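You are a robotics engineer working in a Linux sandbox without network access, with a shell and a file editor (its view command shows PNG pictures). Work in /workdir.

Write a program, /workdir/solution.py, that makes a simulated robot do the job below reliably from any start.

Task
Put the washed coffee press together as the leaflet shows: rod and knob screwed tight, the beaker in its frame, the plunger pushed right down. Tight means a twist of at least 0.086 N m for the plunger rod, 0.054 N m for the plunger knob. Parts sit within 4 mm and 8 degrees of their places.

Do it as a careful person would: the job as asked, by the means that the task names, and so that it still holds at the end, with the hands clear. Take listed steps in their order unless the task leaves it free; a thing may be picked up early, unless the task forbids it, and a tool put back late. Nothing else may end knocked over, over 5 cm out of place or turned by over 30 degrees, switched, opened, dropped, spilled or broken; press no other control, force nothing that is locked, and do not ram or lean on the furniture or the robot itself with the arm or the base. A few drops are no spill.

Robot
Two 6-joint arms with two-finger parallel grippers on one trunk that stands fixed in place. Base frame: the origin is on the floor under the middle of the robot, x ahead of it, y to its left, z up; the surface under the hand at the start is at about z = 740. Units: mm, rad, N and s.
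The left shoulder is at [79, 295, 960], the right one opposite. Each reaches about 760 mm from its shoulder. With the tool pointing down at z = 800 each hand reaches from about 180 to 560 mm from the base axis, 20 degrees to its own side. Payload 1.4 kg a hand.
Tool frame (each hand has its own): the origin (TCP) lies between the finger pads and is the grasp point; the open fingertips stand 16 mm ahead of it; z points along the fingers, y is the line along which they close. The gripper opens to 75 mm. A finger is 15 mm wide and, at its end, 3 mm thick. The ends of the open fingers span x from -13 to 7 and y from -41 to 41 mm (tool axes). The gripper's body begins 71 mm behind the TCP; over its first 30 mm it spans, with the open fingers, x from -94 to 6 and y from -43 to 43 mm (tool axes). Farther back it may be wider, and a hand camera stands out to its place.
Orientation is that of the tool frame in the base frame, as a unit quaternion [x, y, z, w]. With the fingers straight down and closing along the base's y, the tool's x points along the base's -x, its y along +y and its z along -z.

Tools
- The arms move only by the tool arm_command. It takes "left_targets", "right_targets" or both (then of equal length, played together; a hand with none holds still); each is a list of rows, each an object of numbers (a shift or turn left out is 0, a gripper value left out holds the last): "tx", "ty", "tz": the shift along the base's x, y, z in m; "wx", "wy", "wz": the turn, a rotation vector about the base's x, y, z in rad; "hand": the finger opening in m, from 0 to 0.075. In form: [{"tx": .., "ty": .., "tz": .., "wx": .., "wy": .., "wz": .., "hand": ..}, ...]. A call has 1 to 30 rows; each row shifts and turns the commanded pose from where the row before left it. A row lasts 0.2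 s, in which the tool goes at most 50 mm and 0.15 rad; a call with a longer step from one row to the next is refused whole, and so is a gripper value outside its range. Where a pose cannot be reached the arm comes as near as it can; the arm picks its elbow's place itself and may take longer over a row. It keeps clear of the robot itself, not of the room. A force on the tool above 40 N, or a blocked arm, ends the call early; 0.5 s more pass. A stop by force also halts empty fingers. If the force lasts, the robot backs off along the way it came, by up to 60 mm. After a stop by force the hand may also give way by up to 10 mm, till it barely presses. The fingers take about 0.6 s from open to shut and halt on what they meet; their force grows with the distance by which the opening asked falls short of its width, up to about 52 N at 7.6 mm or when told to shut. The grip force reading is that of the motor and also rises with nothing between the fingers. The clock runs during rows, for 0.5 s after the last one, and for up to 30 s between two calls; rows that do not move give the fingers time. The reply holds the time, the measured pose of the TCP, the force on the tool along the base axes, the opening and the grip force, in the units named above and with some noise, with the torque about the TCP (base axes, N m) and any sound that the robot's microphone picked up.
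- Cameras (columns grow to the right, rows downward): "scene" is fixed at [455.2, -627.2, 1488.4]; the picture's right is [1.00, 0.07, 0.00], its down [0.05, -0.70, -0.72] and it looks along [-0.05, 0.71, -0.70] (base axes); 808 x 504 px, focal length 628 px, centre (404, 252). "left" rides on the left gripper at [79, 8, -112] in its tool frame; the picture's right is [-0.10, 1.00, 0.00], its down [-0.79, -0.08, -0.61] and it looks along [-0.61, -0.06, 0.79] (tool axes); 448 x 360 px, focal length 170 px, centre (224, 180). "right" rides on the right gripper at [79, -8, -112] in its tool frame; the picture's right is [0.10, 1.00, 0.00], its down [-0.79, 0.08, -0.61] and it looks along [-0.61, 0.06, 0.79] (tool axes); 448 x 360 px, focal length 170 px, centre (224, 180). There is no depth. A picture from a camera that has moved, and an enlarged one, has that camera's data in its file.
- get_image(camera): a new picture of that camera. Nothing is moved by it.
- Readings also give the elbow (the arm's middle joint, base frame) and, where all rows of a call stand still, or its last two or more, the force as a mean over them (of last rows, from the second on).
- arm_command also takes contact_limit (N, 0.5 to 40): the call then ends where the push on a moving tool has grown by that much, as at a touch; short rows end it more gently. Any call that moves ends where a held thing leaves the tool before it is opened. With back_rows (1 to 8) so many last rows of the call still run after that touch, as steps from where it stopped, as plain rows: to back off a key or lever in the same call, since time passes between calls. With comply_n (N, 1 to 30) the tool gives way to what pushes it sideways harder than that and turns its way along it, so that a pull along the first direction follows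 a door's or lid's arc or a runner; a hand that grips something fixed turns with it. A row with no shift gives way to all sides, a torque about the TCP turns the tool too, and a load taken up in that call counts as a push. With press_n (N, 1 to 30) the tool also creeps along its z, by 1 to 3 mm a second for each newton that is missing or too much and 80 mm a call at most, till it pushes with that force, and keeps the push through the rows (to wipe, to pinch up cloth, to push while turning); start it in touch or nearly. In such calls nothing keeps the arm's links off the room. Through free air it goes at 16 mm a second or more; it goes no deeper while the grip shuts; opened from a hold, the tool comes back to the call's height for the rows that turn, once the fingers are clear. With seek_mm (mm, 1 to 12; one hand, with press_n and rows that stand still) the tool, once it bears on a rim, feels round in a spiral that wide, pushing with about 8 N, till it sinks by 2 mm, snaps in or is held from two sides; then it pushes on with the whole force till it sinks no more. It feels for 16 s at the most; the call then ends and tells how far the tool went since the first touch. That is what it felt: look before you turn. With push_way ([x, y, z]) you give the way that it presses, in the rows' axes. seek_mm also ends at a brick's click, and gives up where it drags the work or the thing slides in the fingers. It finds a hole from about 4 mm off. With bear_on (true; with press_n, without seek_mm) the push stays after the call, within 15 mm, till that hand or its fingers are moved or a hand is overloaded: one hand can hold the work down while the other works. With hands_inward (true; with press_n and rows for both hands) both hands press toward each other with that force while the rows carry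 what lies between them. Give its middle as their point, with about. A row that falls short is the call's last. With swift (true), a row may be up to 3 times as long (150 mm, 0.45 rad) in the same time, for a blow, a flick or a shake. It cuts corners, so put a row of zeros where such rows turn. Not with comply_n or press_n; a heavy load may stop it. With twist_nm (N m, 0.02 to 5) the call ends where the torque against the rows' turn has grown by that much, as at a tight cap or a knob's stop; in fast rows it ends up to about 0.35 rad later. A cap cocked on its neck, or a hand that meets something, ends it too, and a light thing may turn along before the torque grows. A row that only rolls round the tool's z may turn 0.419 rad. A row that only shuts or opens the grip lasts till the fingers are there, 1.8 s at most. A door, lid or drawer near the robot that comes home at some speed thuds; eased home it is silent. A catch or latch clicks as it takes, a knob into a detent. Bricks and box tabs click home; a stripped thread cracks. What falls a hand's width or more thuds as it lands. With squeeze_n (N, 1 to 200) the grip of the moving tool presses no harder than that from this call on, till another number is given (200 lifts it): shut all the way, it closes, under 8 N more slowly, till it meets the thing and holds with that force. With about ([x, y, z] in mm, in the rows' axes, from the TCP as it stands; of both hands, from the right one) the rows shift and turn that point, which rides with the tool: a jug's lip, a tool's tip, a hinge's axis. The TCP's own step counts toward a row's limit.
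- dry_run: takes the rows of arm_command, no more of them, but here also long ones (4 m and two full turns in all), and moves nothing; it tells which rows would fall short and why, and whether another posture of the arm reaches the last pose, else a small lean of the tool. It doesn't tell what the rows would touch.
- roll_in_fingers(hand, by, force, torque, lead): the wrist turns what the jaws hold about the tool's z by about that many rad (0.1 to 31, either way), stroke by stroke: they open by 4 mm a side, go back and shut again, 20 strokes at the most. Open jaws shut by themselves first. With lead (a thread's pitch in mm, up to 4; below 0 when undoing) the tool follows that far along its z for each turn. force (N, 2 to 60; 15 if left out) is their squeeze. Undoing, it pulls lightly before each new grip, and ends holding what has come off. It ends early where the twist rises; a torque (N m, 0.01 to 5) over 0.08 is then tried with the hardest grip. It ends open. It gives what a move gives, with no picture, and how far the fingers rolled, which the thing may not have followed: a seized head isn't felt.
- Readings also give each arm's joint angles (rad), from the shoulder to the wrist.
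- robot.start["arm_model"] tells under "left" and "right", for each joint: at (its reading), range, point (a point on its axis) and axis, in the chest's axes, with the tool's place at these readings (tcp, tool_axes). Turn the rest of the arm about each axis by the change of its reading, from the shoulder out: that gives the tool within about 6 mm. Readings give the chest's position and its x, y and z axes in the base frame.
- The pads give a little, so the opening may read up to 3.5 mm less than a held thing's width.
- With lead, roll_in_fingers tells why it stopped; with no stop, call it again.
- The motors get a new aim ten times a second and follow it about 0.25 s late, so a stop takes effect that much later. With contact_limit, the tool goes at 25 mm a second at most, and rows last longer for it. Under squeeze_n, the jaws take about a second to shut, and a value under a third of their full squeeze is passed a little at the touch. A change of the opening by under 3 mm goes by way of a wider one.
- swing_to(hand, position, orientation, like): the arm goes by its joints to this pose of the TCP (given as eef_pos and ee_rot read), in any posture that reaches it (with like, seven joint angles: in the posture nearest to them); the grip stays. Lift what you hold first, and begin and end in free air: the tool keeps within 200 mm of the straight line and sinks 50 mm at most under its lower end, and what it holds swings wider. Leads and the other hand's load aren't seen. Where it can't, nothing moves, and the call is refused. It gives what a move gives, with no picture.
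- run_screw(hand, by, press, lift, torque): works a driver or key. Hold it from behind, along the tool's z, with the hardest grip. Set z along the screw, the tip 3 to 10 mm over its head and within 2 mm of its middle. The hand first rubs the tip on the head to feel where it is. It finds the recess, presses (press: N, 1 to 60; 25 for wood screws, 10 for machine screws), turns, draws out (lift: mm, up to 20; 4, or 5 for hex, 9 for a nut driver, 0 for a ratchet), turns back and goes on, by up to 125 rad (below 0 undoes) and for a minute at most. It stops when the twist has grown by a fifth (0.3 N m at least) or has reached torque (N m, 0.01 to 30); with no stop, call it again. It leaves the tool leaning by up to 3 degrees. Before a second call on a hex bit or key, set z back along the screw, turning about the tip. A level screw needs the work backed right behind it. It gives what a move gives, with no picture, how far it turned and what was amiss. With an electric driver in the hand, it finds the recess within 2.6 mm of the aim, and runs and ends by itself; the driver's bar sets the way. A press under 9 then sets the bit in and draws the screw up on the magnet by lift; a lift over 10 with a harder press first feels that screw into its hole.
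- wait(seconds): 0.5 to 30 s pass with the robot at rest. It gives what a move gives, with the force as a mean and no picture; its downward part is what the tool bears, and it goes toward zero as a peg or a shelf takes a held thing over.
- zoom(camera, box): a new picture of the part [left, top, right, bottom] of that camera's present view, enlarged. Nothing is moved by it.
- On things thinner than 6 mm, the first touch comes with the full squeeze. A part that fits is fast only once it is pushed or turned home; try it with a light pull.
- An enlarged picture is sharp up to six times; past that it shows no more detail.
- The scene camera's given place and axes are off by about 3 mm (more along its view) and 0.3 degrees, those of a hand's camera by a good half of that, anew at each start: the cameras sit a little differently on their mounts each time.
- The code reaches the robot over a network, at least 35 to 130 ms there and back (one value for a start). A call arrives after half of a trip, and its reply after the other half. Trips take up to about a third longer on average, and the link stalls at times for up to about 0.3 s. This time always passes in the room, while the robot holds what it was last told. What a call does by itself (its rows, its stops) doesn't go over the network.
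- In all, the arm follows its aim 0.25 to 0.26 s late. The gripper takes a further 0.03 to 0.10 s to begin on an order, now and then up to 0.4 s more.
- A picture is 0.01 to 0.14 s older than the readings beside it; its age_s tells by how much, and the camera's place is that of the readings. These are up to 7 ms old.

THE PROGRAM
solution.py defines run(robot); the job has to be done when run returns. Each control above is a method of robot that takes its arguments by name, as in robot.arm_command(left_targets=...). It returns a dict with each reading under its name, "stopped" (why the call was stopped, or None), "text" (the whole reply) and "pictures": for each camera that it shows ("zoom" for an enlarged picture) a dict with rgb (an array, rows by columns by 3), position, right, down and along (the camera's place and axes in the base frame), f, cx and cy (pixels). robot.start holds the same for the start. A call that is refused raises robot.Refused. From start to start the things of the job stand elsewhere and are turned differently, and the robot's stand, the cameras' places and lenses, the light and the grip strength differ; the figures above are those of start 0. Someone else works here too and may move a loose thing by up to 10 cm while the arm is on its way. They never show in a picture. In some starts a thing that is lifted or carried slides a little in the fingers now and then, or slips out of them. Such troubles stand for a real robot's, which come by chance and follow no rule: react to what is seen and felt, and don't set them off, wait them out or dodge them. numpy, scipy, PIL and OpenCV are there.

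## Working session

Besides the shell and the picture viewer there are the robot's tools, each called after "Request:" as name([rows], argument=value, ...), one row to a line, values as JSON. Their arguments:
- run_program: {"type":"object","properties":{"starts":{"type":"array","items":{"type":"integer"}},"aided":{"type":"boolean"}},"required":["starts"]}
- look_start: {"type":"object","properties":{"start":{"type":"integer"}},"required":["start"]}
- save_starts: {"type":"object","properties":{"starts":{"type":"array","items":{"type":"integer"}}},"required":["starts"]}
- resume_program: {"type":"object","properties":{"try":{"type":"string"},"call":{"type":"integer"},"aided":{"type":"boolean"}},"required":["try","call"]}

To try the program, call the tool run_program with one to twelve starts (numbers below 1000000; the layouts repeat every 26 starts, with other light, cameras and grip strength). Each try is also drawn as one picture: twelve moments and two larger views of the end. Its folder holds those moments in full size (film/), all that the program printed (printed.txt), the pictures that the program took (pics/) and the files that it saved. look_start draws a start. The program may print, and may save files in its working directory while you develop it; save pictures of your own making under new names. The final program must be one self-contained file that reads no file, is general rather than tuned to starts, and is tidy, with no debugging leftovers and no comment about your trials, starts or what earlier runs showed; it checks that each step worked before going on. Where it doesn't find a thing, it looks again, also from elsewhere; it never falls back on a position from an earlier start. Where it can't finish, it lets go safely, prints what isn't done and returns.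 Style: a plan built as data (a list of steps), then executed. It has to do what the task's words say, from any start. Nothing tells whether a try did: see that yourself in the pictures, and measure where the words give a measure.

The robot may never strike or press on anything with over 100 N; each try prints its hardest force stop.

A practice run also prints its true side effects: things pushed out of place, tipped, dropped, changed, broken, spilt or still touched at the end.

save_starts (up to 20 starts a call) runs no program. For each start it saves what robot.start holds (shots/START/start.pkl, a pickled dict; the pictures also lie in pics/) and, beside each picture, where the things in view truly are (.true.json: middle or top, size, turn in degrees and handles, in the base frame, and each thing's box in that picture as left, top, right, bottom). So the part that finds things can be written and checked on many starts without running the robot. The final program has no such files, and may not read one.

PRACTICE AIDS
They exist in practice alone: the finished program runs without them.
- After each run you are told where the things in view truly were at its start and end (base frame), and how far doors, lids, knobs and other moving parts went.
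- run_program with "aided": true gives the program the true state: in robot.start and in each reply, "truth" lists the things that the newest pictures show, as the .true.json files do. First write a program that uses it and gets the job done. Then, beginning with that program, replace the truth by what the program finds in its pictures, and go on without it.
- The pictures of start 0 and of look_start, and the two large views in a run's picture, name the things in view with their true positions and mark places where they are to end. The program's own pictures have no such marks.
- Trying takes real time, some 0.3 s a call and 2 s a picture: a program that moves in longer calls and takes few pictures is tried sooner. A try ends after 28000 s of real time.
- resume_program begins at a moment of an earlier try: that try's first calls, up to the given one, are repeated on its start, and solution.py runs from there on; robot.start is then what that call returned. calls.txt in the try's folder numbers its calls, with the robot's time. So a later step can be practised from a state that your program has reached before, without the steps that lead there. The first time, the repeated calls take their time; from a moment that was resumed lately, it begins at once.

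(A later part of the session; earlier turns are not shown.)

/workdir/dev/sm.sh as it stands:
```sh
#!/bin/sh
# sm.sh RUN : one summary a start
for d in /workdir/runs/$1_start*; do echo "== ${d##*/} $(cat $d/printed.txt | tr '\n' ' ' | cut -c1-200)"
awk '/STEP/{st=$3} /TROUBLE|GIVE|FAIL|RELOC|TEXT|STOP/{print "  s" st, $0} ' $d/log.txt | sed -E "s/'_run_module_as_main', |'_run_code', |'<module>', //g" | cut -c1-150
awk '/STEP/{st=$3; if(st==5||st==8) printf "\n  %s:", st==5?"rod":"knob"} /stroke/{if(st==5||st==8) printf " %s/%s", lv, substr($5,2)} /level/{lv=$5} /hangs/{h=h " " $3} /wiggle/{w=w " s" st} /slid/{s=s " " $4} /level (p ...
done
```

Request:
run_program(starts=[130,131,132,133,134,136,137,138,139,140,141,142])

```text
start 130: the program ran to its end; ended at 1153 s after 609 calls; force stops 0; side effects: none; picture: runs/044_start130/film.png
truly, at the start (base frame, mm): cross plate middle [410.0, -49.0, 749.0], turned -40.0 degrees; mesh disc middle [283.0, 26.0, 759.0], turned -48.0 degrees; spring plate middle [354.0, 90.0, 760.0], turned -48.0 degrees; press lid middle [450.0, -192.0, 759.0], turned 143.0 degrees; glass beaker middle [654.0, 23.0, 799.0], turned 171.0 degrees; press frame middle [494.0, 72.0, 793.0], turned 39.0 degrees; plunger rod middle [413.0, 143.0, 822.0], turned -138.0 degrees; plunger knob middle [494.0, -112.0, 752.0], turned 78.0 degrees; drying board middle [343.0, 80.0, 749.0], turned -48.0 degrees; pizza box lid flap middle [182.0, 292.0, 741.0], turned to 0.0 degrees (shut 90.0, open 0.0); leaflet middle [549.0, 326.0, 873.0], turned -49.0 degrees; pizza box lid middle [101.0, 372.0, 741.0], turned to 0.0 degrees (shut 90.0, open 0.0); pizza box left lid wing middle [181.0, 447.0, 741.0], turned to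 0.0 degrees (shut 90.0, open 0.0)
truly, at the end (base frame, mm): cross plate middle [530.0, -5.0, 749.0], turned -25.0 degrees; mesh disc middle [531.0, -5.0, 743.0], turned -56.0 degrees; spring plate middle [530.0, -5.0, 745.0], turned -36.0 degrees; press lid middle [531.0, -5.0, 771.0], turned -31.0 degrees; glass beaker middle [654.0, 23.0, 799.0], turned 171.0 degrees; press frame middle [494.0, 72.0, 793.0], turned 39.0 degrees; plunger rod middle [530.0, -5.0, 821.0], turned -159.0 degrees; plunger knob middle [530.0, -5.0, 900.0], turned -101.0 degrees; pizza box lid flap middle [182.0, 292.0, 741.0], turned to 0.0 degrees (shut 90.0, open 0.0); leaflet middle [549.0, 326.0, 873.0], turned -49.0 degrees; pizza box left lid wing middle [181.0, 447.0, 741.0], turned to 0.0 degrees (shut 90.0, open 0.0); pizza box lid middle [101.0, 372.0, 741.0], turned to 0.0 degrees (shut 90.0, open 0.0); drying board middle [343.0, 80.0, 749.0], turned -48.0 degrees
truly, parts that move: pizza box lid flap turns from 90 (shut) to 0 (open) degrees: 0 at the start, 0 to 0 on the way, 0 at the end; pizza box lid turns from 90 (shut) to 0 (open) degrees: 0 at the start, 0 to 0 on the way, 0 at the end; pizza box left lid wing turns from 90 (shut) to 0 (open) degrees: 0 at the start, 0 to 0 on the way, 0 at the end
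[599] step 9 no way to bring the plunger to its place

start 131: the program ran to its end; ended at 998 s after 524 calls; force stops 0; side effects: none; picture: runs/044_start131/film.png
truly, at the start (base frame, mm): cross plate middle [303.0, 5.0, 749.0], turned 61.0 degrees; mesh disc middle [422.0, 92.0, 759.0], turned -83.0 degrees; spring plate middle [516.0, 103.0, 760.0], turned -83.0 degrees; press lid middle [408.0, -59.0, 759.0], turned -107.0 degrees; glass beaker middle [474.0, -204.0, 799.0], turned 8.0 degrees; press frame middle [516.0, -47.0, 793.0], turned 87.0 degrees; plunger rod middle [596.0, 112.0, 822.0], turned -173.0 degrees; plunger knob middle [331.0, -159.0, 752.0], turned -51.0 degrees; pizza box right lid wing middle [376.0, 487.0, 741.0], turned to 0.0 degrees (shut 90.0, open 0.0); pizza box right back ear middle [368.0, 610.0, 741.0], turned to 0.0 degrees (shut 90.0, open 0.0); pizza box lid middle [485.0, 491.0, 741.0], turned to 0.0 degrees (shut 90.0, open 0.0); pizza box lid flap middle [485.0, 377.0, 741.0], turned to 0.0 degrees (shut 90.0, open 0.0); pizza box back wall middle [485.0, 609.0, 741.0], turned to -0.0 degrees (shut 90.0, open 0.0); tea towel middle [436.0, -407.0, 757.0]; pizza box right side middle [367.0, 731.0, 741.0], turned to 0.0 degrees (shut 90.0, open 0.0); drying board middle [501.0, 101.0, 749.0], turned -83.0 degrees
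truly, at the end (base frame, mm): cross plate middle [501.0, -73.0, 758.0], turned 6.0 degrees; mesh disc middle [502.0, -73.0, 752.0], turned -150.0 degrees; spring plate middle [501.0, -72.0, 754.0], turned -174.0 degrees; press lid middle [501.0, -73.0, 871.0], turned -145.0 degrees; glass beaker middle [501.0, -72.0, 805.0], turned 13.0 degrees; press frame middle [511.0, -51.0, 793.0], turned 65.0 degrees; plunger rod middle [501.0, -73.0, 830.0], turned 100.0 degrees; plunger knob middle [501.0, -73.0, 909.0], turned -101.0 degrees; tea towel middle [436.0, -407.0, 757.0]; pizza box right lid wing middle [376.0, 487.0, 741.0], turned to 0.0 degrees (shut 90.0, open 0.0); pizza box lid flap middle [485.0, 377.0, 741.0], turned to 0.0 degrees (shut 90.0, open 0.0); pizza box lid middle [485.0, 491.0, 741.0], turned to 0.0 degrees (shut 90.0, open 0.0); drying board middle [501.0, 101.0, 749.0], turned -84.0 degrees; pizza box right back ear middle [368.0, 610.0, 741.0], turned to 0.0 degrees (shut 90.0, open 0.0)
truly, parts that move: pizza box right lid wing turns from 90 (shut) to 0 (open) degrees: 0 at the start, 0 to 0 on the way, 0 at the end; pizza box right back ear turns from 90 (shut) to 0 (open) degrees: 0 at the start, 0 to 0 on the way, 0 at the end; pizza box lid turns from 90 (shut) to 0 (open) degrees: 0 at the start, 0 to 0 on the way, 0 at the end; pizza box lid flap turns from 90 (shut) to 0 (open) degrees: 0 at the start, 0 to 0 on the way, 0 at the end; pizza box back wall turns from 90 (shut) to 0 (open) degrees: -0 at the start, -0 to -0 on the way, -0 at the end; pizza box right side turns from 90 (shut) to 0 (open) degrees: 0 at the start, 0 to 0 on the way, 0 at the end; pizza box left lid wing turns from 90 (shut) to 0 (open) degrees: 0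 at the start, 0 to 0 on the way, 0 at the end

start 132: the program ran to its end; ended at 1050 s after 553 calls; force stops 0; side effects: none; picture: runs/044_start132/film.png
truly, at the start (base frame, mm): cross plate middle [309.0, -169.0, 749.0], turned 162.0 degrees; mesh disc middle [347.0, -23.0, 759.0], turned -76.0 degrees; spring plate middle [439.0, 0.0, 760.0], turned -76.0 degrees; press lid middle [329.0, -351.0, 759.0], turned -73.0 degrees; glass beaker middle [460.0, -315.0, 799.0], turned 28.0 degrees; press frame middle [508.0, -183.0, 793.0], turned 178.0 degrees; plunger rod middle [517.0, 19.0, 822.0], turned -166.0 degrees; plunger knob middle [384.0, -118.0, 752.0], turned -70.0 degrees; drying board middle [425.0, -4.0, 749.0], turned -76.0 degrees; pizza box lid flap middle [435.0, 227.0, 741.0], turned to 0.0 degrees (shut 90.0, open 0.0); tea towel middle [386.0, -557.0, 757.0]; pizza box right lid wing middle [326.0, 337.0, 741.0], turned to 0.0 degrees (shut 90.0, open 0.0); pizza box lid middle [435.0, 341.0, 741.0], turned to 0.0 degrees (shut 90.0, open 0.0)
truly, at the end (base frame, mm): cross plate middle [523.0, -174.0, 758.0], turned 153.0 degrees; mesh disc middle [523.0, -174.0, 752.0], turned -85.0 degrees; spring plate middle [523.0, -174.0, 754.0], turned -45.0 degrees; press lid middle [523.0, -174.0, 871.0], turned -180.0 degrees; glass beaker middle [522.0, -174.0, 805.0], turned 84.0 degrees; press frame middle [500.0, -169.0, 793.0], turned 170.0 degrees; plunger rod middle [523.0, -174.0, 830.0], turned 148.0 degrees; plunger knob middle [523.0, -174.0, 909.0], turned 118.0 degrees; pizza box right lid wing middle [326.0, 337.0, 741.0], turned to 0.0 degrees (shut 90.0, open 0.0); pizza box lid middle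 [435.0, 341.0, 741.0], turned to 0.0 degrees (shut 90.0, open 0.0); pizza box lid flap middle [435.0, 227.0, 741.0], turned to 0.0 degrees (shut 90.0, open 0.0); pizza box right back ear middle [317.0, 460.0, 741.0], turned to 0.0 degrees (shut 90.0, open 0.0); pizza box back wall middle [435.0, 459.0, 741.0], turned to -0.0 degrees (shut 90.0, open 0.0); pizza box left lid wing middle [544.0, 337.0, 741.0], turned to 0.0 degrees (shut 90.0, open 0.0); tea towel middle [386.0, -557.0, 757.0]; pizza box right side middle [317.0, 581.0, 741.0], turned to 0.0 degrees (shut 90.0, open 0.0)
truly, parts that move: pizza box lid flap turns from 90 (shut) to 0 (open) degrees: 0 at the start, 0 to 0 on the way, 0 at the end; pizza box right lid wing turns from 90 (shut) to 0 (open) degrees: 0 at the start, 0 to 0 on the way, 0 at the end; pizza box lid turns from 90 (shut) to 0 (open) degrees: 0 at the start, 0 to 0 on the way, 0 at the end; pizza box left lid wing turns from 90 (shut) to 0 (open) degrees: 0 at the start, 0 to 0 on the way, 0 at the end; pizza box right back ear turns from 90 (shut) to 0 (open) degrees: 0 at the start, 0 to 0 on the way, 0 at the end; pizza box back wall turns from 90 (shut) to 0 (open) degrees: -0 at the start, -0 to -0 on the way, -0 at the end; pizza box right side turns from 90 (shut) to 0 (open) degrees: 0 at the start, 0 to 0 on the way, 0 at the end; pizza box left back ear turns from 90 (shut) to 0 (open) degrees: 0 at the start, 0 to 0 on the way, 0 at the end

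start 133: the program ran to its end; ended at 1085 s after 626 calls; force stops 0; side effects: none; picture: runs/044_start133/film.png
truly, at the start (base frame, mm): cross plate middle [355.0, 7.0, 749.0], turned 165.0 degrees; mesh disc middle [407.0, 212.0, 759.0], turned -90.0 degrees; spring plate middle [502.0, 212.0, 760.0], turned -90.0 degrees; press lid middle [285.0, -102.0, 759.0], turned 25.0 degrees; glass beaker middle [564.0, -132.0, 799.0], turned -16.0 degrees; press frame middle [478.0, 22.0, 793.0], turned -114.0 degrees; plunger rod middle [582.0, 213.0, 822.0], turned -180.0 degrees; plunger knob middle [435.0, -187.0, 752.0], turned -163.0 degrees; drying board middle [487.0, 212.0, 749.0], turned -90.0 degrees; pizza box lid flap middle [435.0, 377.0, 741.0], turned to 0.0 degrees (shut 90.0, open 0.0); tea towel middle [386.0, -407.0, 757.0]; pizza box right lid wing middle [326.0, 487.0, 741.0], turned to 0.0 degrees (shut 90.0, open 0.0)
truly, at the end (base frame, mm): cross plate middle [477.0, 32.0, 758.0], turned 171.0 degrees; mesh disc middle [477.0, 31.0, 752.0], turned -90.0 degrees; spring plate middle [477.0, 31.0, 754.0], turned -122.0 degrees; press lid middle [477.0, 32.0, 871.0], turned -144.0 degrees; glass beaker middle [476.0, 31.0, 805.0], turned 0.0 degrees; press frame middle [472.0, 10.0, 793.0], turned -101.0 degrees; plunger rod middle [477.0, 32.0, 830.0], turned 128.0 degrees; plunger knob middle [477.0, 32.0, 909.0], turned 41.0 degrees; tea towel middle [386.0, -407.0, 757.0]; pizza box lid flap middle [435.0, 377.0, 741.0], turned to 0.0 degrees (shut 90.0, open 0.0); pizza box right lid wing middle [326.0, 487.0, 741.0], turned to 0.0 degrees (shut 90.0, open 0.0); drying board middle [487.0, 212.0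, 749.0], turned -90.0 degrees; pizza box lid middle [435.0, 491.0, 741.0], turned to 0.0 degrees (shut 90.0, open 0.0); pizza box right back ear middle [318.0, 610.0, 741.0], turned to 0.0 degrees (shut 90.0, open 0.0); pizza box left lid wing middle [544.0, 487.0, 741.0], turned to 0.0 degrees (shut 90.0, open 0.0)
truly, parts that move: pizza box lid flap turns from 90 (shut) to 0 (open) degrees: 0 at the start, 0 to 0 on the way, 0 at the end; pizza box right lid wing turns from 90 (shut) to 0 (open) degrees: 0 at the start, 0 to 0 on the way, 0 at the end; pizza box lid turns from 90 (shut) to 0 (open) degrees: 0 at the start, 0 to 0 on the way, 0 at the end; pizza box right back ear turns from 90 (shut) to 0 (open) degrees: 0 at the start, 0 to 0 on the way, 0 at the end; pizza box left lid wing turns from 90 (shut) to 0 (open) degrees: 0 at the start, 0 to 0 on the way, 0 at the end; pizza box back wall turns from 90 (shut) to 0 (open) degrees: -0 at the start, -0 to -0 on the way, -0 at the end; pizza box left back ear turns from 90 (shut) to 0 (open) degrees: 0 at the start, 0 to 0 on the way, 0 at the end

start 134: the program ran to its end; ended at 957 s after 498 calls; force stops 0; side effects: none; picture: runs/044_start134/film.png
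truly, at the start (base frame, mm): cross plate middle [367.0, -20.0, 749.0], turned -124.0 degrees; mesh disc middle [320.0, 136.0, 759.0], turned -90.0 degrees; spring plate middle [415.0, 135.0, 760.0], turned -90.0 degrees; press lid middle [350.0, -143.0, 759.0], turned -55.0 degrees; glass beaker middle [491.0, -142.0, 799.0], turned 106.0 degrees; press frame middle [513.0, 12.0, 793.0], turned 31.0 degrees; plunger rod middle [495.0, 134.0, 822.0], turned 180.0 degrees; plunger knob middle [397.0, -231.0, 752.0], turned -162.0 degrees; drying board middle [400.0, 135.0, 749.0], turned -90.0 degrees; pizza box lid flap middle [435.0, 377.0, 741.0], turned to 0.0 degrees (shut 90.0, open 0.0); pizza box right lid wing middle [326.0, 487.0, 741.0], turned to 0.0 degrees (shut 90.0, open 0.0); tea towel middle [386.0, -407.0, 757.0]; pizza box lid middle [435.0, 491.0, 741.0], turned to 0.0 degrees (shut 90.0, open 0.0)
truly, at the end (base frame, mm): cross plate middle [483.0, -7.0, 758.0], turned 13.0 degrees; mesh disc middle [483.0, -7.0, 752.0], turned 8.0 degrees; spring plate middle [483.0, -8.0, 754.0], turned 15.0 degrees; press lid middle [482.0, -7.0, 871.0], turned -74.0 degrees; glass beaker middle [483.0, -7.0, 805.0], turned 123.0 degrees; press frame middle [502.0, 5.0, 793.0], turned 32.0 degrees; plunger rod middle [483.0, -7.0, 830.0], turned -95.0 degrees; plunger knob middle [483.0, -7.0, 909.0], turned -116.0 degrees; tea towel middle [386.0, -407.0, 757.0]; pizza box lid flap middle [435.0, 377.0, 741.0], turned to 0.0 degrees (shut 90.0, open 0.0); drying board middle [400.0, 135.0, 749.0], turned -90.0 degrees; pizza box right lid wing middle [326.0, 487.0, 741.0], turned to 0.0 degrees (shut 90.0, open 0.0); pizza box lid middle [435.0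, 491.0, 741.0], turned to 0.0 degrees (shut 90.0, open 0.0); pizza box left lid wing middle [544.0, 487.0, 741.0], turned to 0.0 degrees (shut 90.0, open 0.0); pizza box right back ear middle [318.0, 610.0, 741.0], turned to 0.0 degrees (shut 90.0, open 0.0); pizza box back wall middle [435.0, 609.0, 741.0], turned to -0.0 degrees (shut 90.0, open 0.0)
truly, parts that move: pizza box lid flap turns from 90 (shut) to 0 (open) degrees: 0 at the start, 0 to 0 on the way, 0 at the end; pizza box right lid wing turns from 90 (shut) to 0 (open) degrees: 0 at the start, 0 to 0 on the way, 0 at the end; pizza box lid turns from 90 (shut) to 0 (open) degrees: 0 at the start, 0 to 0 on the way, 0 at the end; pizza box left lid wing turns from 90 (shut) to 0 (open) degrees: 0 at the start, 0 to 0 on the way, 0 at the end; pizza box right back ear turns from 90 (shut) to 0 (open) degrees: 0 at the start, 0 to 0 on the way, 0 at the end; pizza box back wall turns from 90 (shut) to 0 (open) degrees: -0 at the start, -0 to -0 on the way, -0 at the end

start 136: the program ran to its end; ended at 1161 s after 608 calls; force stops 0; side effects: none; picture: runs/044_start136/film.png
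truly, at the start (base frame, mm): cross plate middle [387.0, -87.0, 749.0], turned -26.0 degrees; mesh disc middle [342.0, 64.0, 759.0], turned -84.0 degrees; spring plate middle [436.0, 74.0, 760.0], turned -84.0 degrees; press lid middle [346.0, -229.0, 759.0], turned 143.0 degrees; glass beaker middle [492.0, -310.0, 799.0], turned 55.0 degrees; press frame middle [485.0, -119.0, 793.0], turned -88.0 degrees; plunger rod middle [516.0, 81.0, 822.0], turned -174.0 degrees; plunger knob middle [344.0, -322.0, 752.0], turned 110.0 degrees; drying board middle [421.0, 72.0, 749.0], turned -84.0 degrees; pizza box lid flap middle [435.0, 228.0, 741.0], turned to 0.0 degrees (shut 90.0, open 0.0); pizza box right lid wing middle [326.0, 338.0, 741.0], turned to 0.0 degrees (shut 90.0, open 0.0); pizza box lid middle [435.0, 341.0, 741.0], turned to 0.0 degrees (shut 90.0, open 0.0)
truly, at the end (base frame, mm): cross plate middle [478.0, -92.0, 758.0], turned 173.0 degrees; mesh disc middle [477.0, -91.0, 752.0], turned 154.0 degrees; spring plate middle [477.0, -91.0, 754.0], turned 60.0 degrees; press lid middle [478.0, -92.0, 871.0], turned -173.0 degrees; glass beaker middle [478.0, -91.0, 805.0], turned 91.0 degrees; press frame middle [483.0, -112.0, 793.0], turned -77.0 degrees; plunger rod middle [478.0, -92.0, 830.0], turned -30.0 degrees; plunger knob middle [478.0, -92.0, 909.0], turned -178.0 degrees; pizza box right lid wing middle [326.0, 338.0, 741.0], turned to 0.0 degrees (shut 90.0, open 0.0); pizza box lid middle [435.0, 341.0, 741.0], turned to 0.0 degrees (shut 90.0, open 0.0); pizza box right back ear middle [317.0, 460.0, 741.0], turned to 0.0 degrees (shut 90.0, open 0.0); pizza box lid flap middle [435.0, 228.0, 741.0], turned to 0.0 degrees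 (shut 90.0, open 0.0); pizza box back wall middle [435.0, 459.0, 741.0], turned to -0.0 degrees (shut 90.0, open 0.0); tea towel middle [387.0, -557.0, 757.0]; pizza box left lid wing middle [544.0, 338.0, 741.0], turned to 0.0 degrees (shut 90.0, open 0.0); drying board middle [421.0, 72.0, 749.0], turned -84.0 degrees
truly, parts that move: pizza box lid flap turns from 90 (shut) to 0 (open) degrees: 0 at the start, 0 to 0 on the way, 0 at the end; pizza box right lid wing turns from 90 (shut) to 0 (open) degrees: 0 at the start, 0 to 0 on the way, 0 at the end; pizza box lid turns from 90 (shut) to 0 (open) degrees: 0 at the start, 0 to 0 on the way, 0 at the end; pizza box left lid wing turns from 90 (shut) to 0 (open) degrees: 0 at the start, 0 to 0 on the way, 0 at the end; pizza box right back ear turns from 90 (shut) to 0 (open) degrees: 0 at the start, 0 to 0 on the way, 0 at the end; pizza box back wall turns from 90 (shut) to 0 (open) degrees: -0 at the start, -0 to -0 on the way, -0 at the end; pizza box right side turns from 90 (shut) to 0 (open) degrees: 0 at the start, 0 to 0 on the way, 0 at the end; pizza box left back ear turns from 90 (shut) to 0 (open) degrees: 0 at the start, 0 to 0 on the way, 0 at the end

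start 137: the program ran to its end; ended at 1059 s after 560 calls; force stops 0; side effects: none; picture: runs/044_start137/film.png
truly, at the start (base frame, mm): cross plate middle [533.0, 59.0, 749.0], turned 79.0 degrees; mesh disc middle [411.0, 187.0, 759.0], turned -72.0 degrees; spring plate middle [501.0, 217.0, 760.0], turned -72.0 degrees; press lid middle [339.0, -18.0, 759.0], turned -12.0 degrees; glass beaker middle [486.0, -180.0, 799.0], turned -85.0 degrees; press frame middle [526.0, -37.0, 793.0], turned -173.0 degrees; plunger rod middle [576.0, 242.0, 822.0], turned -162.0 degrees; plunger knob middle [328.0, -106.0, 752.0], turned 116.0 degrees; drying board middle [486.0, 212.0, 749.0], turned -72.0 degrees; pizza box lid flap middle [485.0, 377.0, 741.0], turned to 0.0 degrees (shut 90.0, open 0.0); pizza box right lid wing middle [376.0, 487.0, 741.0], turned to 0.0 degrees (shut 90.0, open 0.0)
truly, at the end (base frame, mm): cross plate middle [541.0, -37.0, 758.0], turned 29.0 degrees; mesh disc middle [542.0, -37.0, 752.0], turned 150.0 degrees; spring plate middle [542.0, -37.0, 754.0], turned 161.0 degrees; press lid middle [542.0, -36.0, 871.0], turned -115.0 degrees; glass beaker middle [542.0, -37.0, 805.0], turned -100.0 degrees; press frame middle [520.0, -35.0, 793.0], turned 179.0 degrees; plunger rod middle [541.0, -37.0, 830.0], turned 79.0 degrees; plunger knob middle [541.0, -37.0, 909.0], turned 57.0 degrees; tea towel middle [436.0, -407.0, 757.0]; pizza box right lid wing middle [376.0, 487.0, 741.0], turned to 0.0 degrees (shut 90.0, open 0.0); pizza box lid flap middle [485.0, 377.0, 741.0], turned to 0.0 degrees (shut 90.0, open 0.0); drying board middle [486.0, 212.0, 749.0], turned -71.0 degrees; pizza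 box lid middle [485.0, 491.0, 741.0], turned to 0.0 degrees (shut 90.0, open 0.0); pizza box right back ear middle [368.0, 610.0, 741.0], turned to 0.0 degrees (shut 90.0, open 0.0)
truly, parts that move: pizza box lid flap turns from 90 (shut) to 0 (open) degrees: 0 at the start, 0 to 0 on the way, 0 at the end; pizza box right lid wing turns from 90 (shut) to 0 (open) degrees: 0 at the start, 0 to 0 on the way, 0 at the end; pizza box lid turns from 90 (shut) to 0 (open) degrees: 0 at the start, 0 to 0 on the way, 0 at the end; pizza box right back ear turns from 90 (shut) to 0 (open) degrees: 0 at the start, 0 to 0 on the way, 0 at the end; pizza box left lid wing turns from 90 (shut) to 0 (open) degrees: 0 at the start, 0 to 0 on the way, 0 at the end; pizza box back wall turns from 90 (shut) to 0 (open) degrees: -0 at the start, -0 to -0 on the way, -0 at the end; pizza box left back ear turns from 90 (shut) to 0 (open) degrees: 0 at the start, 0 to 0 on the way, 0 at the end

start 138: the program ran to its end; ended at 1107 s after 581 calls; force stops 0; side effects: none; picture: runs/044_start138/film.png
truly, at the start (base frame, mm): cross plate middle [437.0, 20.0, 749.0], turned -20.0 degrees; mesh disc middle [445.0, 174.0, 759.0], turned -72.0 degrees; spring plate middle [536.0, 202.0, 760.0], turned -72.0 degrees; press lid middle [593.0, 29.0, 759.0], turned 166.0 degrees; glass beaker middle [479.0, -200.0, 799.0], turned -26.0 degrees; press frame middle [600.0, -95.0, 793.0], turned 172.0 degrees; plunger rod middle [612.0, 227.0, 822.0], turned -162.0 degrees; plunger knob middle [494.0, -57.0, 752.0], turned 128.0 degrees; drying board middle [521.0, 198.0, 749.0], turned -72.0 degrees; pizza box lid flap middle [535.0, 377.0, 741.0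], turned to 0.0 degrees (shut 90.0, open 0.0); tea towel middle [486.0, -407.0, 757.0]; pizza box right lid wing middle [426.0, 487.0, 741.0], turned to 0.0 degrees (shut 90.0, open 0.0)
truly, at the end (base frame, mm): cross plate middle [614.0, -91.0, 758.0], turned 12.0 degrees; mesh disc middle [614.0, -91.0, 752.0], turned -100.0 degrees; spring plate middle [613.0, -91.0, 754.0], turned -115.0 degrees; press lid middle [614.0, -91.0, 871.0], turned 157.0 degrees; glass beaker middle [613.0, -90.0, 805.0], turned 23.0 degrees; press frame middle [591.0, -93.0, 793.0], turned -173.0 degrees; plunger rod middle [614.0, -91.0, 830.0], turned 154.0 degrees; plunger knob middle [614.0, -91.0, 909.0], turned 131.0 degrees; tea towel middle [486.0, -407.0, 757.0]; pizza box right lid wing middle [426.0, 487.0, 741.0], turned to 0.0 degrees (shut 90.0, open 0.0); drying board middle [522.0, 198.0, 749.0], turned -72.0 degrees; pizza box lid flap middle [535.0, 377.0, 741.0], turned to 0.0 degrees (shut 90.0, open 0.0); pizza box lid middle [535.0, 491.0, 741.0], turned to 0.0 degrees (shut 90.0, open 0.0); pizza box right back ear middle [418.0, 610.0, 741.0], turned to 0.0 degrees (shut 90.0, open 0.0)
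truly, parts that move: pizza box lid flap turns from 90 (shut) to 0 (open) degrees: 0 at the start, 0 to 0 on the way, 0 at the end; pizza box right lid wing turns from 90 (shut) to 0 (open) degrees: 0 at the start, 0 to 0 on the way, 0 at the end; pizza box lid turns from 90 (shut) to 0 (open) degrees: 0 at the start, 0 to 0 on the way, 0 at the end; pizza box right back ear turns from 90 (shut) to 0 (open) degrees: 0 at the start, 0 to 0 on the way, 0 at the end; pizza box left lid wing turns from 90 (shut) to 0 (open) degrees: 0 at the start, 0 to 0 on the way, 0 at the end; pizza box back wall turns from 90 (shut) to 0 (open) degrees: -0 at the start, -0 to -0 on the way, -0 at the end; pizza box left back ear turns from 90 (shut) to 0 (open) degrees: 0 at the start, 0 to 0 on the way, 0 at the end

start 139: the program ran to its end; ended at 1448 s after 574 calls; force stops 0; side effects: none; picture: runs/044_start139/film.png
truly, at the start (base frame, mm): cross plate middle [497.0, -71.0, 749.0], turned -103.0 degrees; mesh disc middle [356.0, 34.0, 759.0], turned -81.0 degrees; spring plate middle [450.0, 49.0, 760.0], turned -81.0 degrees; press lid middle [381.0, -90.0, 759.0], turned -64.0 degrees; glass beaker middle [309.0, -273.0, 799.0], turned -98.0 degrees; press frame middle [462.0, -249.0, 793.0], turned 116.0 degrees; plunger rod middle [529.0, 61.0, 822.0], turned -171.0 degrees; plunger knob middle [408.0, -371.0, 752.0], turned 105.0 degrees; drying board middle [435.0, 47.0, 749.0], turned -81.0 degrees; pizza box lid flap middle [435.0, 227.0, 741.0], turned to 0.0 degrees (shut 90.0, open 0.0); pizza box right lid wing middle [326.0, 337.0, 741.0], turned to 0.0 degrees (shut 90.0, open 0.0); pizza box lid middle [435.0, 341.0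, 741.0], turned to 0.0 degrees (shut 90.0, open 0.0); tea towel middle [386.0, -557.0, 757.0]
truly, at the end (base frame, mm): cross plate middle [301.0, -59.0, 749.0], turned -86.0 degrees; mesh disc middle [301.0, -58.0, 743.0], turned -78.0 degrees; spring plate middle [345.0, -31.0, 748.0], turned -105.0 degrees; press lid middle [382.0, -91.0, 759.0], turned -64.0 degrees; glass beaker middle [309.0, -273.0, 799.0], turned -98.0 degrees; press frame middle [462.0, -249.0, 793.0], turned 116.0 degrees; plunger rod middle [529.0, 61.0, 822.0], turned -171.0 degrees; plunger knob middle [408.0, -371.0, 752.0], turned 105.0 degrees; pizza box right lid wing middle [326.0, 337.0, 741.0], turned to 0.0 degrees (shut 90.0, open 0.0); pizza box lid middle [435.0, 341.0, 741.0], turned to 0.0 degrees (shut 90.0, open 0.0); pizza box lid flap middle [435.0, 227.0, 741.0], turned to 0.0 degrees (shut 90.0, open 0.0); pizza box right back ear middle [317.0, 460.0, 741.0], turned to 0.0 degrees (shut 90.0, open 0.0); pizza box back wall middle [435.0, 459.0, 741.0], turned to -0.0 degrees (shut 90.0, open 0.0); pizza box left lid wing middle [544.0, 337.0, 741.0], turned to 0.0 degrees (shut 90.0, open 0.0); tea towel middle [386.0, -557.0, 757.0]; drying board middle [435.0, 47.0, 749.0], turned -81.0 degrees
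truly, parts that move: pizza box lid flap turns from 90 (shut) to 0 (open) degrees: 0 at the start, 0 to 0 on the way, 0 at the end; pizza box right lid wing turns from 90 (shut) to 0 (open) degrees: 0 at the start, 0 to 0 on the way, 0 at the end; pizza box lid turns from 90 (shut) to 0 (open) degrees: 0 at the start, 0 to 0 on the way, 0 at the end; pizza box left lid wing turns from 90 (shut) to 0 (open) degrees: 0 at the start, 0 to 0 on the way, 0 at the end; pizza box right back ear turns from 90 (shut) to 0 (open) degrees: 0 at the start, 0 to 0 on the way, 0 at the end; pizza box back wall turns from 90 (shut) to 0 (open) degrees: -0 at the start, -0 to -0 on the way, -0 at the end; pizza box right side turns from 90 (shut) to 0 (open) degrees: 0 at the start, 0 to 0 on the way, 0 at the end; pizza box left back ear turns from 90 (shut) to 0 (open) degrees: 0 at the start, 0 to 0 on the way, 0 at the end
[573] step 3 the spring plate is not seen to be down on the cross plate

start 140: the program ran to its end; ended at 1014 s after 504 calls; force stops 0; side effects: none; picture: runs/044_start140/film.png
truly, at the start (base frame, mm): cross plate middle [556.0, 246.0, 749.0], turned 25.0 degrees; mesh disc middle [425.0, 117.0, 759.0], turned -94.0 degrees; spring plate middle [520.0, 110.0, 760.0], turned -94.0 degrees; press lid middle [425.0, -80.0, 759.0], turned 85.0 degrees; glass beaker middle [538.0, -145.0, 799.0], turned -66.0 degrees; press frame middle [556.0, -24.0, 793.0], turned -19.0 degrees; plunger rod middle [599.0, 104.0, 822.0], turned 176.0 degrees; plunger knob middle [383.0, -177.0, 752.0], turned 96.0 degrees; tea towel middle [486.0, -407.0, 757.0]; drying board middle [505.0, 111.0, 749.0], turned -94.0 degrees; pizza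 box lid flap middle [535.0, 377.0, 741.0], turned to 0.0 degrees (shut 90.0, open 0.0); pizza box right lid wing middle [426.0, 487.0, 741.0], turned to 0.0 degrees (shut 90.0, open 0.0); pizza box lid middle [535.0, 491.0, 741.0], turned to 0.0 degrees (shut 90.0, open 0.0)
truly, at the end (base frame, mm): cross plate middle [525.0, -22.0, 758.0], turned 157.0 degrees; mesh disc middle [525.0, -22.0, 752.0], turned 75.0 degrees; spring plate middle [525.0, -23.0, 754.0], turned 46.0 degrees; press lid middle [525.0, -22.0, 871.0], turned 76.0 degrees; glass beaker middle [525.0, -22.0, 805.0], turned -77.0 degrees; press frame middle [547.0, -24.0, 793.0], turned -6.0 degrees; plunger rod middle [525.0, -22.0, 830.0], turned -42.0 degrees; plunger knob middle [525.0, -22.0, 909.0], turned 102.0 degrees; tea towel middle [486.0, -407.0, 757.0]; pizza box right lid wing middle [426.0, 487.0, 741.0], turned to 0.0 degrees (shut 90.0, open 0.0); pizza box lid flap middle [535.0, 377.0, 741.0], turned to 0.0 degrees (shut 90.0, open 0.0); drying board middle [505.0, 111.0, 749.0], turned -94.0 degrees; pizza box lid middle [535.0, 491.0, 741.0], turned to 0.0 degrees (shut 90.0, open 0.0); pizza box right back ear middle [418.0, 610.0, 741.0], turned to 0.0 degrees (shut 90.0, open 0.0)
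truly, parts that move: pizza box lid flap turns from 90 (shut) to 0 (open) degrees: 0 at the start, 0 to 0 on the way, 0 at the end; pizza box right lid wing turns from 90 (shut) to 0 (open) degrees: 0 at the start, 0 to 0 on the way, 0 at the end; pizza box lid turns from 90 (shut) to 0 (open) degrees: 0 at the start, 0 to 0 on the way, 0 at the end; pizza box right back ear turns from 90 (shut) to 0 (open) degrees: 0 at the start, 0 to 0 on the way, 0 at the end; pizza box left lid wing turns from 90 (shut) to 0 (open) degrees: 0 at the start, 0 to 0 on the way, 0 at the end; pizza box back wall turns from 90 (shut) to 0 (open) degrees: -0 at the start, -0 to -0 on the way, -0 at the end

start 141: the program ran to its end; ended at 1293 s after 697 calls; force stops 0; side effects: none; picture: runs/044_start141/film.png
truly, at the start (base frame, mm): cross plate middle [402.0, 51.0, 749.0], turned -89.0 degrees; mesh disc middle [321.0, 215.0, 759.0], turned -107.0 degrees; spring plate middle [411.0, 188.0, 760.0], turned -107.0 degrees; press lid middle [364.0, -47.0, 759.0], turned 75.0 degrees; glass beaker middle [521.0, -210.0, 799.0], turned -159.0 degrees; press frame middle [525.0, -49.0, 793.0], turned 145.0 degrees; plunger rod middle [488.0, 164.0, 822.0], turned 163.0 degrees; plunger knob middle [419.0, -154.0, 752.0], turned 74.0 degrees; tea towel middle [387.0, -407.0, 757.0]; drying board middle [397.0, 192.0, 749.0], turned -107.0 degrees; pizza box lid flap middle [435.0, 378.0, 741.0], turned to 0.0 degrees (shut 90.0, open 0.0); yellow napkin middle [627.0, -411.0, 755.0]; pizza box right lid wing middle [326.0, 488.0, 741.0], turned to 0.0 degrees (shut 90.0, open 0.0)
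truly, at the end (base frame, mm): cross plate middle [534.0, -55.0, 758.0], turned 69.0 degrees; mesh disc middle [534.0, -55.0, 752.0], turned 16.0 degrees; spring plate middle [534.0, -56.0, 754.0], turned 13.0 degrees; press lid middle [534.0, -55.0, 871.0], turned 61.0 degrees; glass beaker middle [534.0, -55.0, 805.0], turned -150.0 degrees; press frame middle [519.0, -39.0, 793.0], turned 135.0 degrees; plunger rod middle [534.0, -55.0, 830.0], turned -95.0 degrees; plunger knob middle [534.0, -55.0, 909.0], turned 46.0 degrees; tea towel middle [387.0, -407.0, 757.0]; drying board middle [397.0, 191.0, 749.0], turned -107.0 degrees; pizza box lid flap middle [435.0, 378.0, 741.0], turned to 0.0 degrees (shut 90.0, open 0.0); pizza box right lid wing middle [326.0, 488.0, 741.0], turned to 0.0 degrees (shut 90.0, open 0.0); pizza box lid middle [435.0, 491.0, 741.0], turned to 0.0 degrees (shut 90.0, open 0.0); pizza box left lid wing middle [544.0, 488.0, 741.0], turned to 0.0 degrees (shut 90.0, open 0.0)
truly, parts that move: pizza box lid flap turns from 90 (shut) to 0 (open) degrees: 0 at the start, 0 to 0 on the way, 0 at the end; pizza box right lid wing turns from 90 (shut) to 0 (open) degrees: 0 at the start, 0 to 0 on the way, 0 at the end; pizza box lid turns from 90 (shut) to 0 (open) degrees: 0 at the start, 0 to 0 on the way, 0 at the end; pizza box left lid wing turns from 90 (shut) to 0 (open) degrees: 0 at the start, 0 to 0 on the way, 0 at the end; pizza box back wall turns from 90 (shut) to 0 (open) degrees: -0 at the start, -0 to -0 on the way, -0 at the end; pizza box right back ear turns from 90 (shut) to 0 (open) degrees: 0 at the start, 0 to 0 on the way, 0 at the end

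start 142: the program ran to its end; ended at 1261 s after 665 calls; force stops 0; side effects: none; picture: runs/044_start142/film.png
truly, at the start (base frame, mm): cross plate middle [445.0, -4.0, 749.0], turned -100.0 degrees; mesh disc middle [401.0, 264.0, 759.0], turned -95.0 degrees; spring plate middle [495.0, 255.0, 760.0], turned -95.0 degrees; press lid middle [372.0, 103.0, 759.0], turned 150.0 degrees; glass beaker middle [612.0, -94.0, 799.0], turned 126.0 degrees; press frame middle [521.0, 106.0, 793.0], turned -169.0 degrees; plunger rod middle [575.0, 248.0, 822.0], turned 175.0 degrees; plunger knob middle [331.0, -139.0, 752.0], turned -130.0 degrees; drying board middle [481.0, 257.0, 749.0], turned -95.0 degrees; pizza box lid flap middle [485.0, 427.0, 741.0], turned to 0.0 degrees (shut 90.0, open 0.0); pizza box right lid wing middle [376.0, 537.0, 741.0], turned to 0.0 degrees (shut 90.0, open 0.0); tea towel middle [436.0, -357.0, 757.0]; pizza box lid middle [485.0, 541.0, 741.0], turned to 0.0 degrees (shut 90.0, open 0.0)
truly, at the end (base frame, mm): cross plate middle [534.0, 104.0, 758.0], turned -139.0 degrees; mesh disc middle [534.0, 105.0, 752.0], turned -169.0 degrees; spring plate middle [534.0, 105.0, 754.0], turned -172.0 degrees; press lid middle [534.0, 105.0, 871.0], turned -125.0 degrees; glass beaker middle [534.0, 104.0, 805.0], turned 117.0 degrees; press frame middle [513.0, 105.0, 793.0], turned 179.0 degrees; plunger rod middle [534.0, 104.0, 830.0], turned 81.0 degrees; plunger knob middle [534.0, 104.0, 909.0], turned 27.0 degrees; tea towel middle [436.0, -357.0, 757.0]; drying board middle [480.0, 257.0, 749.0], turned -95.0 degrees; pizza box lid flap middle [485.0, 427.0, 741.0], turned to 0.0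 degrees (shut 90.0, open 0.0); pizza box right lid wing middle [376.0, 537.0, 741.0], turned to 0.0 degrees (shut 90.0, open 0.0); pizza box lid middle [485.0, 541.0, 741.0], turned to 0.0 degrees (shut 90.0, open 0.0)
truly, parts that move: pizza box lid flap turns from 90 (shut) to 0 (open) degrees: 0 at the start, 0 to 0 on the way, 0 at the end; pizza box right lid wing turns from 90 (shut) to 0 (open) degrees: 0 at the start, 0 to 0 on the way, 0 at the end; pizza box lid turns from 90 (shut) to 0 (open) degrees: 0 at the start, 0 to 0 on the way, 0 at the end; pizza box left lid wing turns from 90 (shut) to 0 (open) degrees: 0 at the start, 0 to 0 on the way, 0 at the end; pizza box right back ear turns from 90 (shut) to 0 (open) degrees: 0 at the start, 0 to 0 on the way, 0 at the end; pizza box back wall turns from 90 (shut) to 0 (open) degrees: -0 at the start, -0 to -0 on the way, -0 at the end; pizza box left back ear turns from 90 (shut) to 0 (open) degrees: 0 at the start, 0 to 0 on the way, 0 at the end
```

```bash
cd /workdir; dev/sm.sh 044 | cut -c1-210
```

```text
== 044_start130 [599] step 9 no way to bring the plunger to its place 
  s9 [482] TROUBLE the right arm cannot reach its goal ['sink_plunger', 'insert', '<lambda>', 'dip', 'align', 'glide']
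  s9 [485] TROUBLE the right arm cannot reach its goal ['recover', 'get_clear', 'glide']
  s9 [500] TROUBLE no way to bring the plunger to its place ['sink_plunger', 'insert', 'present', 'carry']
  s9 [520] TROUBLE no way to bring the plunger to its place ['sink_plunger', 'insert', 'present', 'carry']
  s9 [540] TROUBLE no way to bring the plunger to its place ['sink_plunger', 'insert', 'present', 'carry']
  s9 [560] TROUBLE no way to bring the plunger to its place ['sink_plunger', 'insert', 'present', 'carry']
  s9 [580] TROUBLE no way to bring the plunger to its place ['sink_plunger', 'insert', 'present', 'carry']
  s9 [599] GIVE UP no way to bring the plunger to its place
  rod: 12.3/.13 12.0/.08 11.7/.11 11.2/.10 10.8/.09 10.4/.07 9.9/.12 9.4/.12 8.9/.12 8.4/.04 7.9/.08 7.4/.19 6.9/.23
  knob: 150.6/.09 150.4/.07 150.1/.10 149.9/.08 149.7/.11 149.2/.10 148.7/.11 148.5/.06 148.1/.12 147.7/.11 147.2/.07 146.8/.27 146.8/.28
  hangs True True | wiggle | slid slide 48.0 | levels 2.5 3.5 13.1
== 044_start131 
  rod: 13.8/.10 13.9/.08 13.2/.05 12.7/.08 12.1/.05 11.7/.04 11.2/.07 10.7/.11 10.1/.09 9.7/.01 9.2/.06 8.7/.18 7.9/.21 7.3/.20
  knob: 151.1/.08 150.8/.10 150.4/.09 150.1/.06 149.7/.08 149.4/.07 149.0/.09 148.6/.10 148.2/.06 147.8/.09 147.3/.07 146.9/.31
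  hangs True True | wiggle | slid slide 48.0 2.5 9.1 | levels 2.0 3.1 11.9 1.4 4.8
== 044_start132 
  s10 [498] STOP stopped in row 10 (left hand): the arm was blocked; the commanded pose is now the measured one
  s10 [498] TROUBLE the left arm stopped in row 10 (left hand): the arm was blocked; the commanded pose is now the measured one ['stack', 'insert', 'p
  s10 [500] STOP stopped in row 7 (left hand): the arm was blocked; the commanded pose is now the measured one
  s10 [500] TROUBLE the left arm stopped in row 7 (left hand): the arm was blocked; the commanded pose is now the measured one ['recover', 'get_clear'
  s10 [514] STOP stopped in row 21 (left hand): the arm was blocked; the commanded pose is now the measured one
  s10 [514] TROUBLE the left arm stopped in row 21 (left hand): the arm was blocked; the commanded pose is now the measured one ['put_back', 'set_down
  rod: 13.1/.06 12.8/.08 12.4/.06 11.9/.04 11.4/.05 10.9/.07 10.3/.07 9.8/.07 9.3/.04 8.8/.08 8.3/.05 7.8/.19 7.2/.21
  knob: 151.0/.04 150.5/.10 150.2/.05 149.9/.03 149.6/.05 149.1/.04 148.7/.08 148.3/.04 148.0/.06 147.7/.05 147.2/.05 146.9/.21 147.1/.27
  hangs True True | wiggle s9 s10 | slid slide 49.1 2.5 10.1 | levels 2.1 3.4 10.7 0.8 5.2
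== 044_start133 
  rod: 12.7/.08 12.2/.08 11.7/.08 11.2/.07 10.7/.06 10.2/.06 9.7/.06 8.9/.06 8.3/.06 7.9/.04 7.5/.06 7.0/.19 7.0/.21
  knob: 150.9/.07 150.5/.09 150.2/.07 149.8/.08 149.4/.03 149.0/.05 148.7/.05 148.2/.05 147.9/.05 147.5/.06 147.1/.04 146.7/.23 146.6/.25
  hangs True True | wiggle s9 | slid slide 49.0 0.8 7.1 | levels 3.2 3.6 11.6 1.7 4.7
== 044_start134 
  rod: 12.4/.10 12.4/.09 12.1/.09 11.8/.09 11.4/.10 10.9/.10 10.4/.05 10.0/.07 9.5/.13 9.0/.07 8.5/.09 8.0/.25 7.2/.30
  knob: 151.0/.05 150.6/.07 150.2/.06 149.9/.01 149.5/.06 149.1/.04 148.7/.04 148.4/.06 148.0/.05 147.6/.05 147.3/.09 146.9/.27
  hangs True True | wiggle s9 | slid slide 47.5 2.5 5.5 | levels 1.7 3.2 13.5 1.4 4.7
== 044_start136 
  s10 [476]   TEXT heard: thud
  s10 [485] TROUBLE the beaker is out of the hand ['seat_beaker', 'stack', 'insert', '<lambda>', 'dip', 'align', 'watch', 'check_hold']
  s10 [508] TROUBLE the hanging plunger does not stand where it was put ['put_back', 'set_down']
  rod: 13.5/.13 13.4/.10 13.1/.06 12.7/.06 12.2/.05 11.8/.08 11.2/.08 10.8/.11 9.0/.09 8.0/.08 7.3/.07 6.8/.23 6.8/.24
  knob: 151.1/.13 150.9/.08 150.5/.14 150.2/.12 150.0/.10 149.5/.10 149.1/.08 148.7/.08 148.3/.12 147.9/.08 147.6/.11 147.2/.33
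  hangs True True | wiggle | slid slide 47.5 0.7 0.8 5.8 | levels 2.1 3.1 14.0 0.4 1.0 5.5
== 044_start137 
  rod: 12.9/.09 12.3/.08 11.8/.10 11.2/.10 10.6/.08 10.2/.05 9.3/.07 8.6/.09 8.3/.08 7.8/.08 7.5/.08 7.0/.19 6.4/.18 7.2/.21
  knob: 150.7/.04 150.5/.07 150.2/.03 149.8/.05 149.5/.08 149.1/.03 148.6/.05 148.3/.08 147.9/.04 147.4/.08 147.2/.03 146.6/.23
  hangs True True | wiggle | slid slide 47.3 3.3 7.4 | levels 2.5 3.2 11.3 2.1 5.5
== 044_start138 
  s1 [45] RELOCATE cross plate
  rod: 13.6/.10 13.7/.12 13.4/.07 12.9/.08 12.4/.10 11.9/.09 11.4/.08 10.9/.11 10.4/.08 9.9/.08 9.4/.13 8.8/.17 8.0/.24 7.5/.24
  knob: 152.5/.13 152.3/.10 151.9/.07 151.6/.09 151.4/.09 150.7/.13 150.5/.11 150.1/.13 149.9/.11 149.4/.11 149.1/.13 148.7/.32
  hangs True True | wiggle | slid slide 46.3 1.6 6.5 | levels 1.8 3.2 11.6 1.9 5.4
== 044_start139 [573] step 3 the spring plate is not seen to be down on the cross plate 
  s3 [108] STOP stopped in row 17 (left hand): the held thing left the tool; the commanded pose is now the measured one
  s3 [108]   TEXT heard: thud
  s3 [108] TROUBLE the left arm stopped in row 17 (left hand): the held thing left the tool; the commanded pose is now the measured one ['stack', 'ins
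  s3 [114] TROUBLE something is in the way of the left arm ['recover', 'seek', 'travel', 'follow']
  s3 [121] TROUBLE the spring plate is not seen to be down on the cross plate ['stack', 'confirm']
  s3 [213] TROUBLE the spring plate is not seen to be down on the cross plate ['stack', 'confirm']
  s3 [305] TROUBLE the spring plate is not seen to be down on the cross plate ['stack', 'confirm']
  s3 [397] TROUBLE the spring plate is not seen to be down on the cross plate ['stack', 'confirm']
  s3 [489] TROUBLE the spring plate is not seen to be down on the cross plate ['stack', 'confirm']
  s3 [573] GIVE UP the spring plate is not seen to be down on the cross plate
  hangs | wiggle | slid | levels 2.0 3.2 3.2 3.2 3.2 3.2 3.2 3.2 3.2 3.2 3.2
== 044_start140 
  rod: 13.3/.08 13.1/.10 12.8/.08 12.3/.10 11.8/.11 11.4/.07 10.9/.10 10.4/.07 9.9/.06 9.4/.08 8.9/.11 8.4/.23 8.0/.19
  knob: 151.7/.08 151.8/.07 151.5/.05 151.1/.07 150.8/.08 150.2/.05 149.9/.10 149.6/.08 149.3/.10 148.8/.04 148.3/.08 147.9/.27
  hangs True True | wiggle s9 | slid slide 50.4 1.6 5.4 | levels 2.0 3.2 9.2 1.3 4.6
== 044_start141 
  s10 [618] TROUBLE could not line the beaker up ['seat_beaker', 'stack', 'insert', '<lambda>', 'dip', 'align']
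  rod: 13.7/.04 13.8/.08 13.5/.08 13.1/.06 12.7/.07 12.1/.10 11.6/.08 10.6/.05 9.9/.09 9.3/.07 8.7/.08 7.9/.19 6.3/.23
  knob: 151.4/.05 151.0/.05 150.7/.09 150.4/.08 150.3/.05 150.1/.06 149.7/.08 149.5/.09 149.1/.07 148.8/.07 148.4/.07 148.0/.27
  hangs True True | wiggle s9 | slid slide 49.9 0.8 4.3 | levels 2.7 3.2 13.6 1.0 5.9
== 044_start142 
  s7 [372] RELOCATE knob
  s7 [373] TROUBLE the knob is not where it was ['start_thread', 'present', 'pick', 'relocate']
  s9 [586] TROUBLE the plunger is not seen to be down on the beaker ['sink_plunger', 'confirm']
  rod: 13.9/.09 14.0/.10 13.8/.11 13.4/.09 13.0/.09 12.5/.10 12.0/.10 11.4/.12 10.9/.10 10.4/.10 9.9/.10 9.5/.22 8.7/.25 7.4/.25 7.7/.24
  knob: 151.0/.08 150.8/.03 150.5/.09 150.3/.04 149.9/.10 149.6/.06 149.4/.04 149.1/.04 148.7/.01 148.2/.07 147.8/.07 147.4/.27 147.2/.29
  hangs True True | wiggle s9 | slid slide 49.8 -0.3 -1.3 7.2 | levels 2.0 3.2 12.8 3.0 3.0 3.0 0.9 3.9
```

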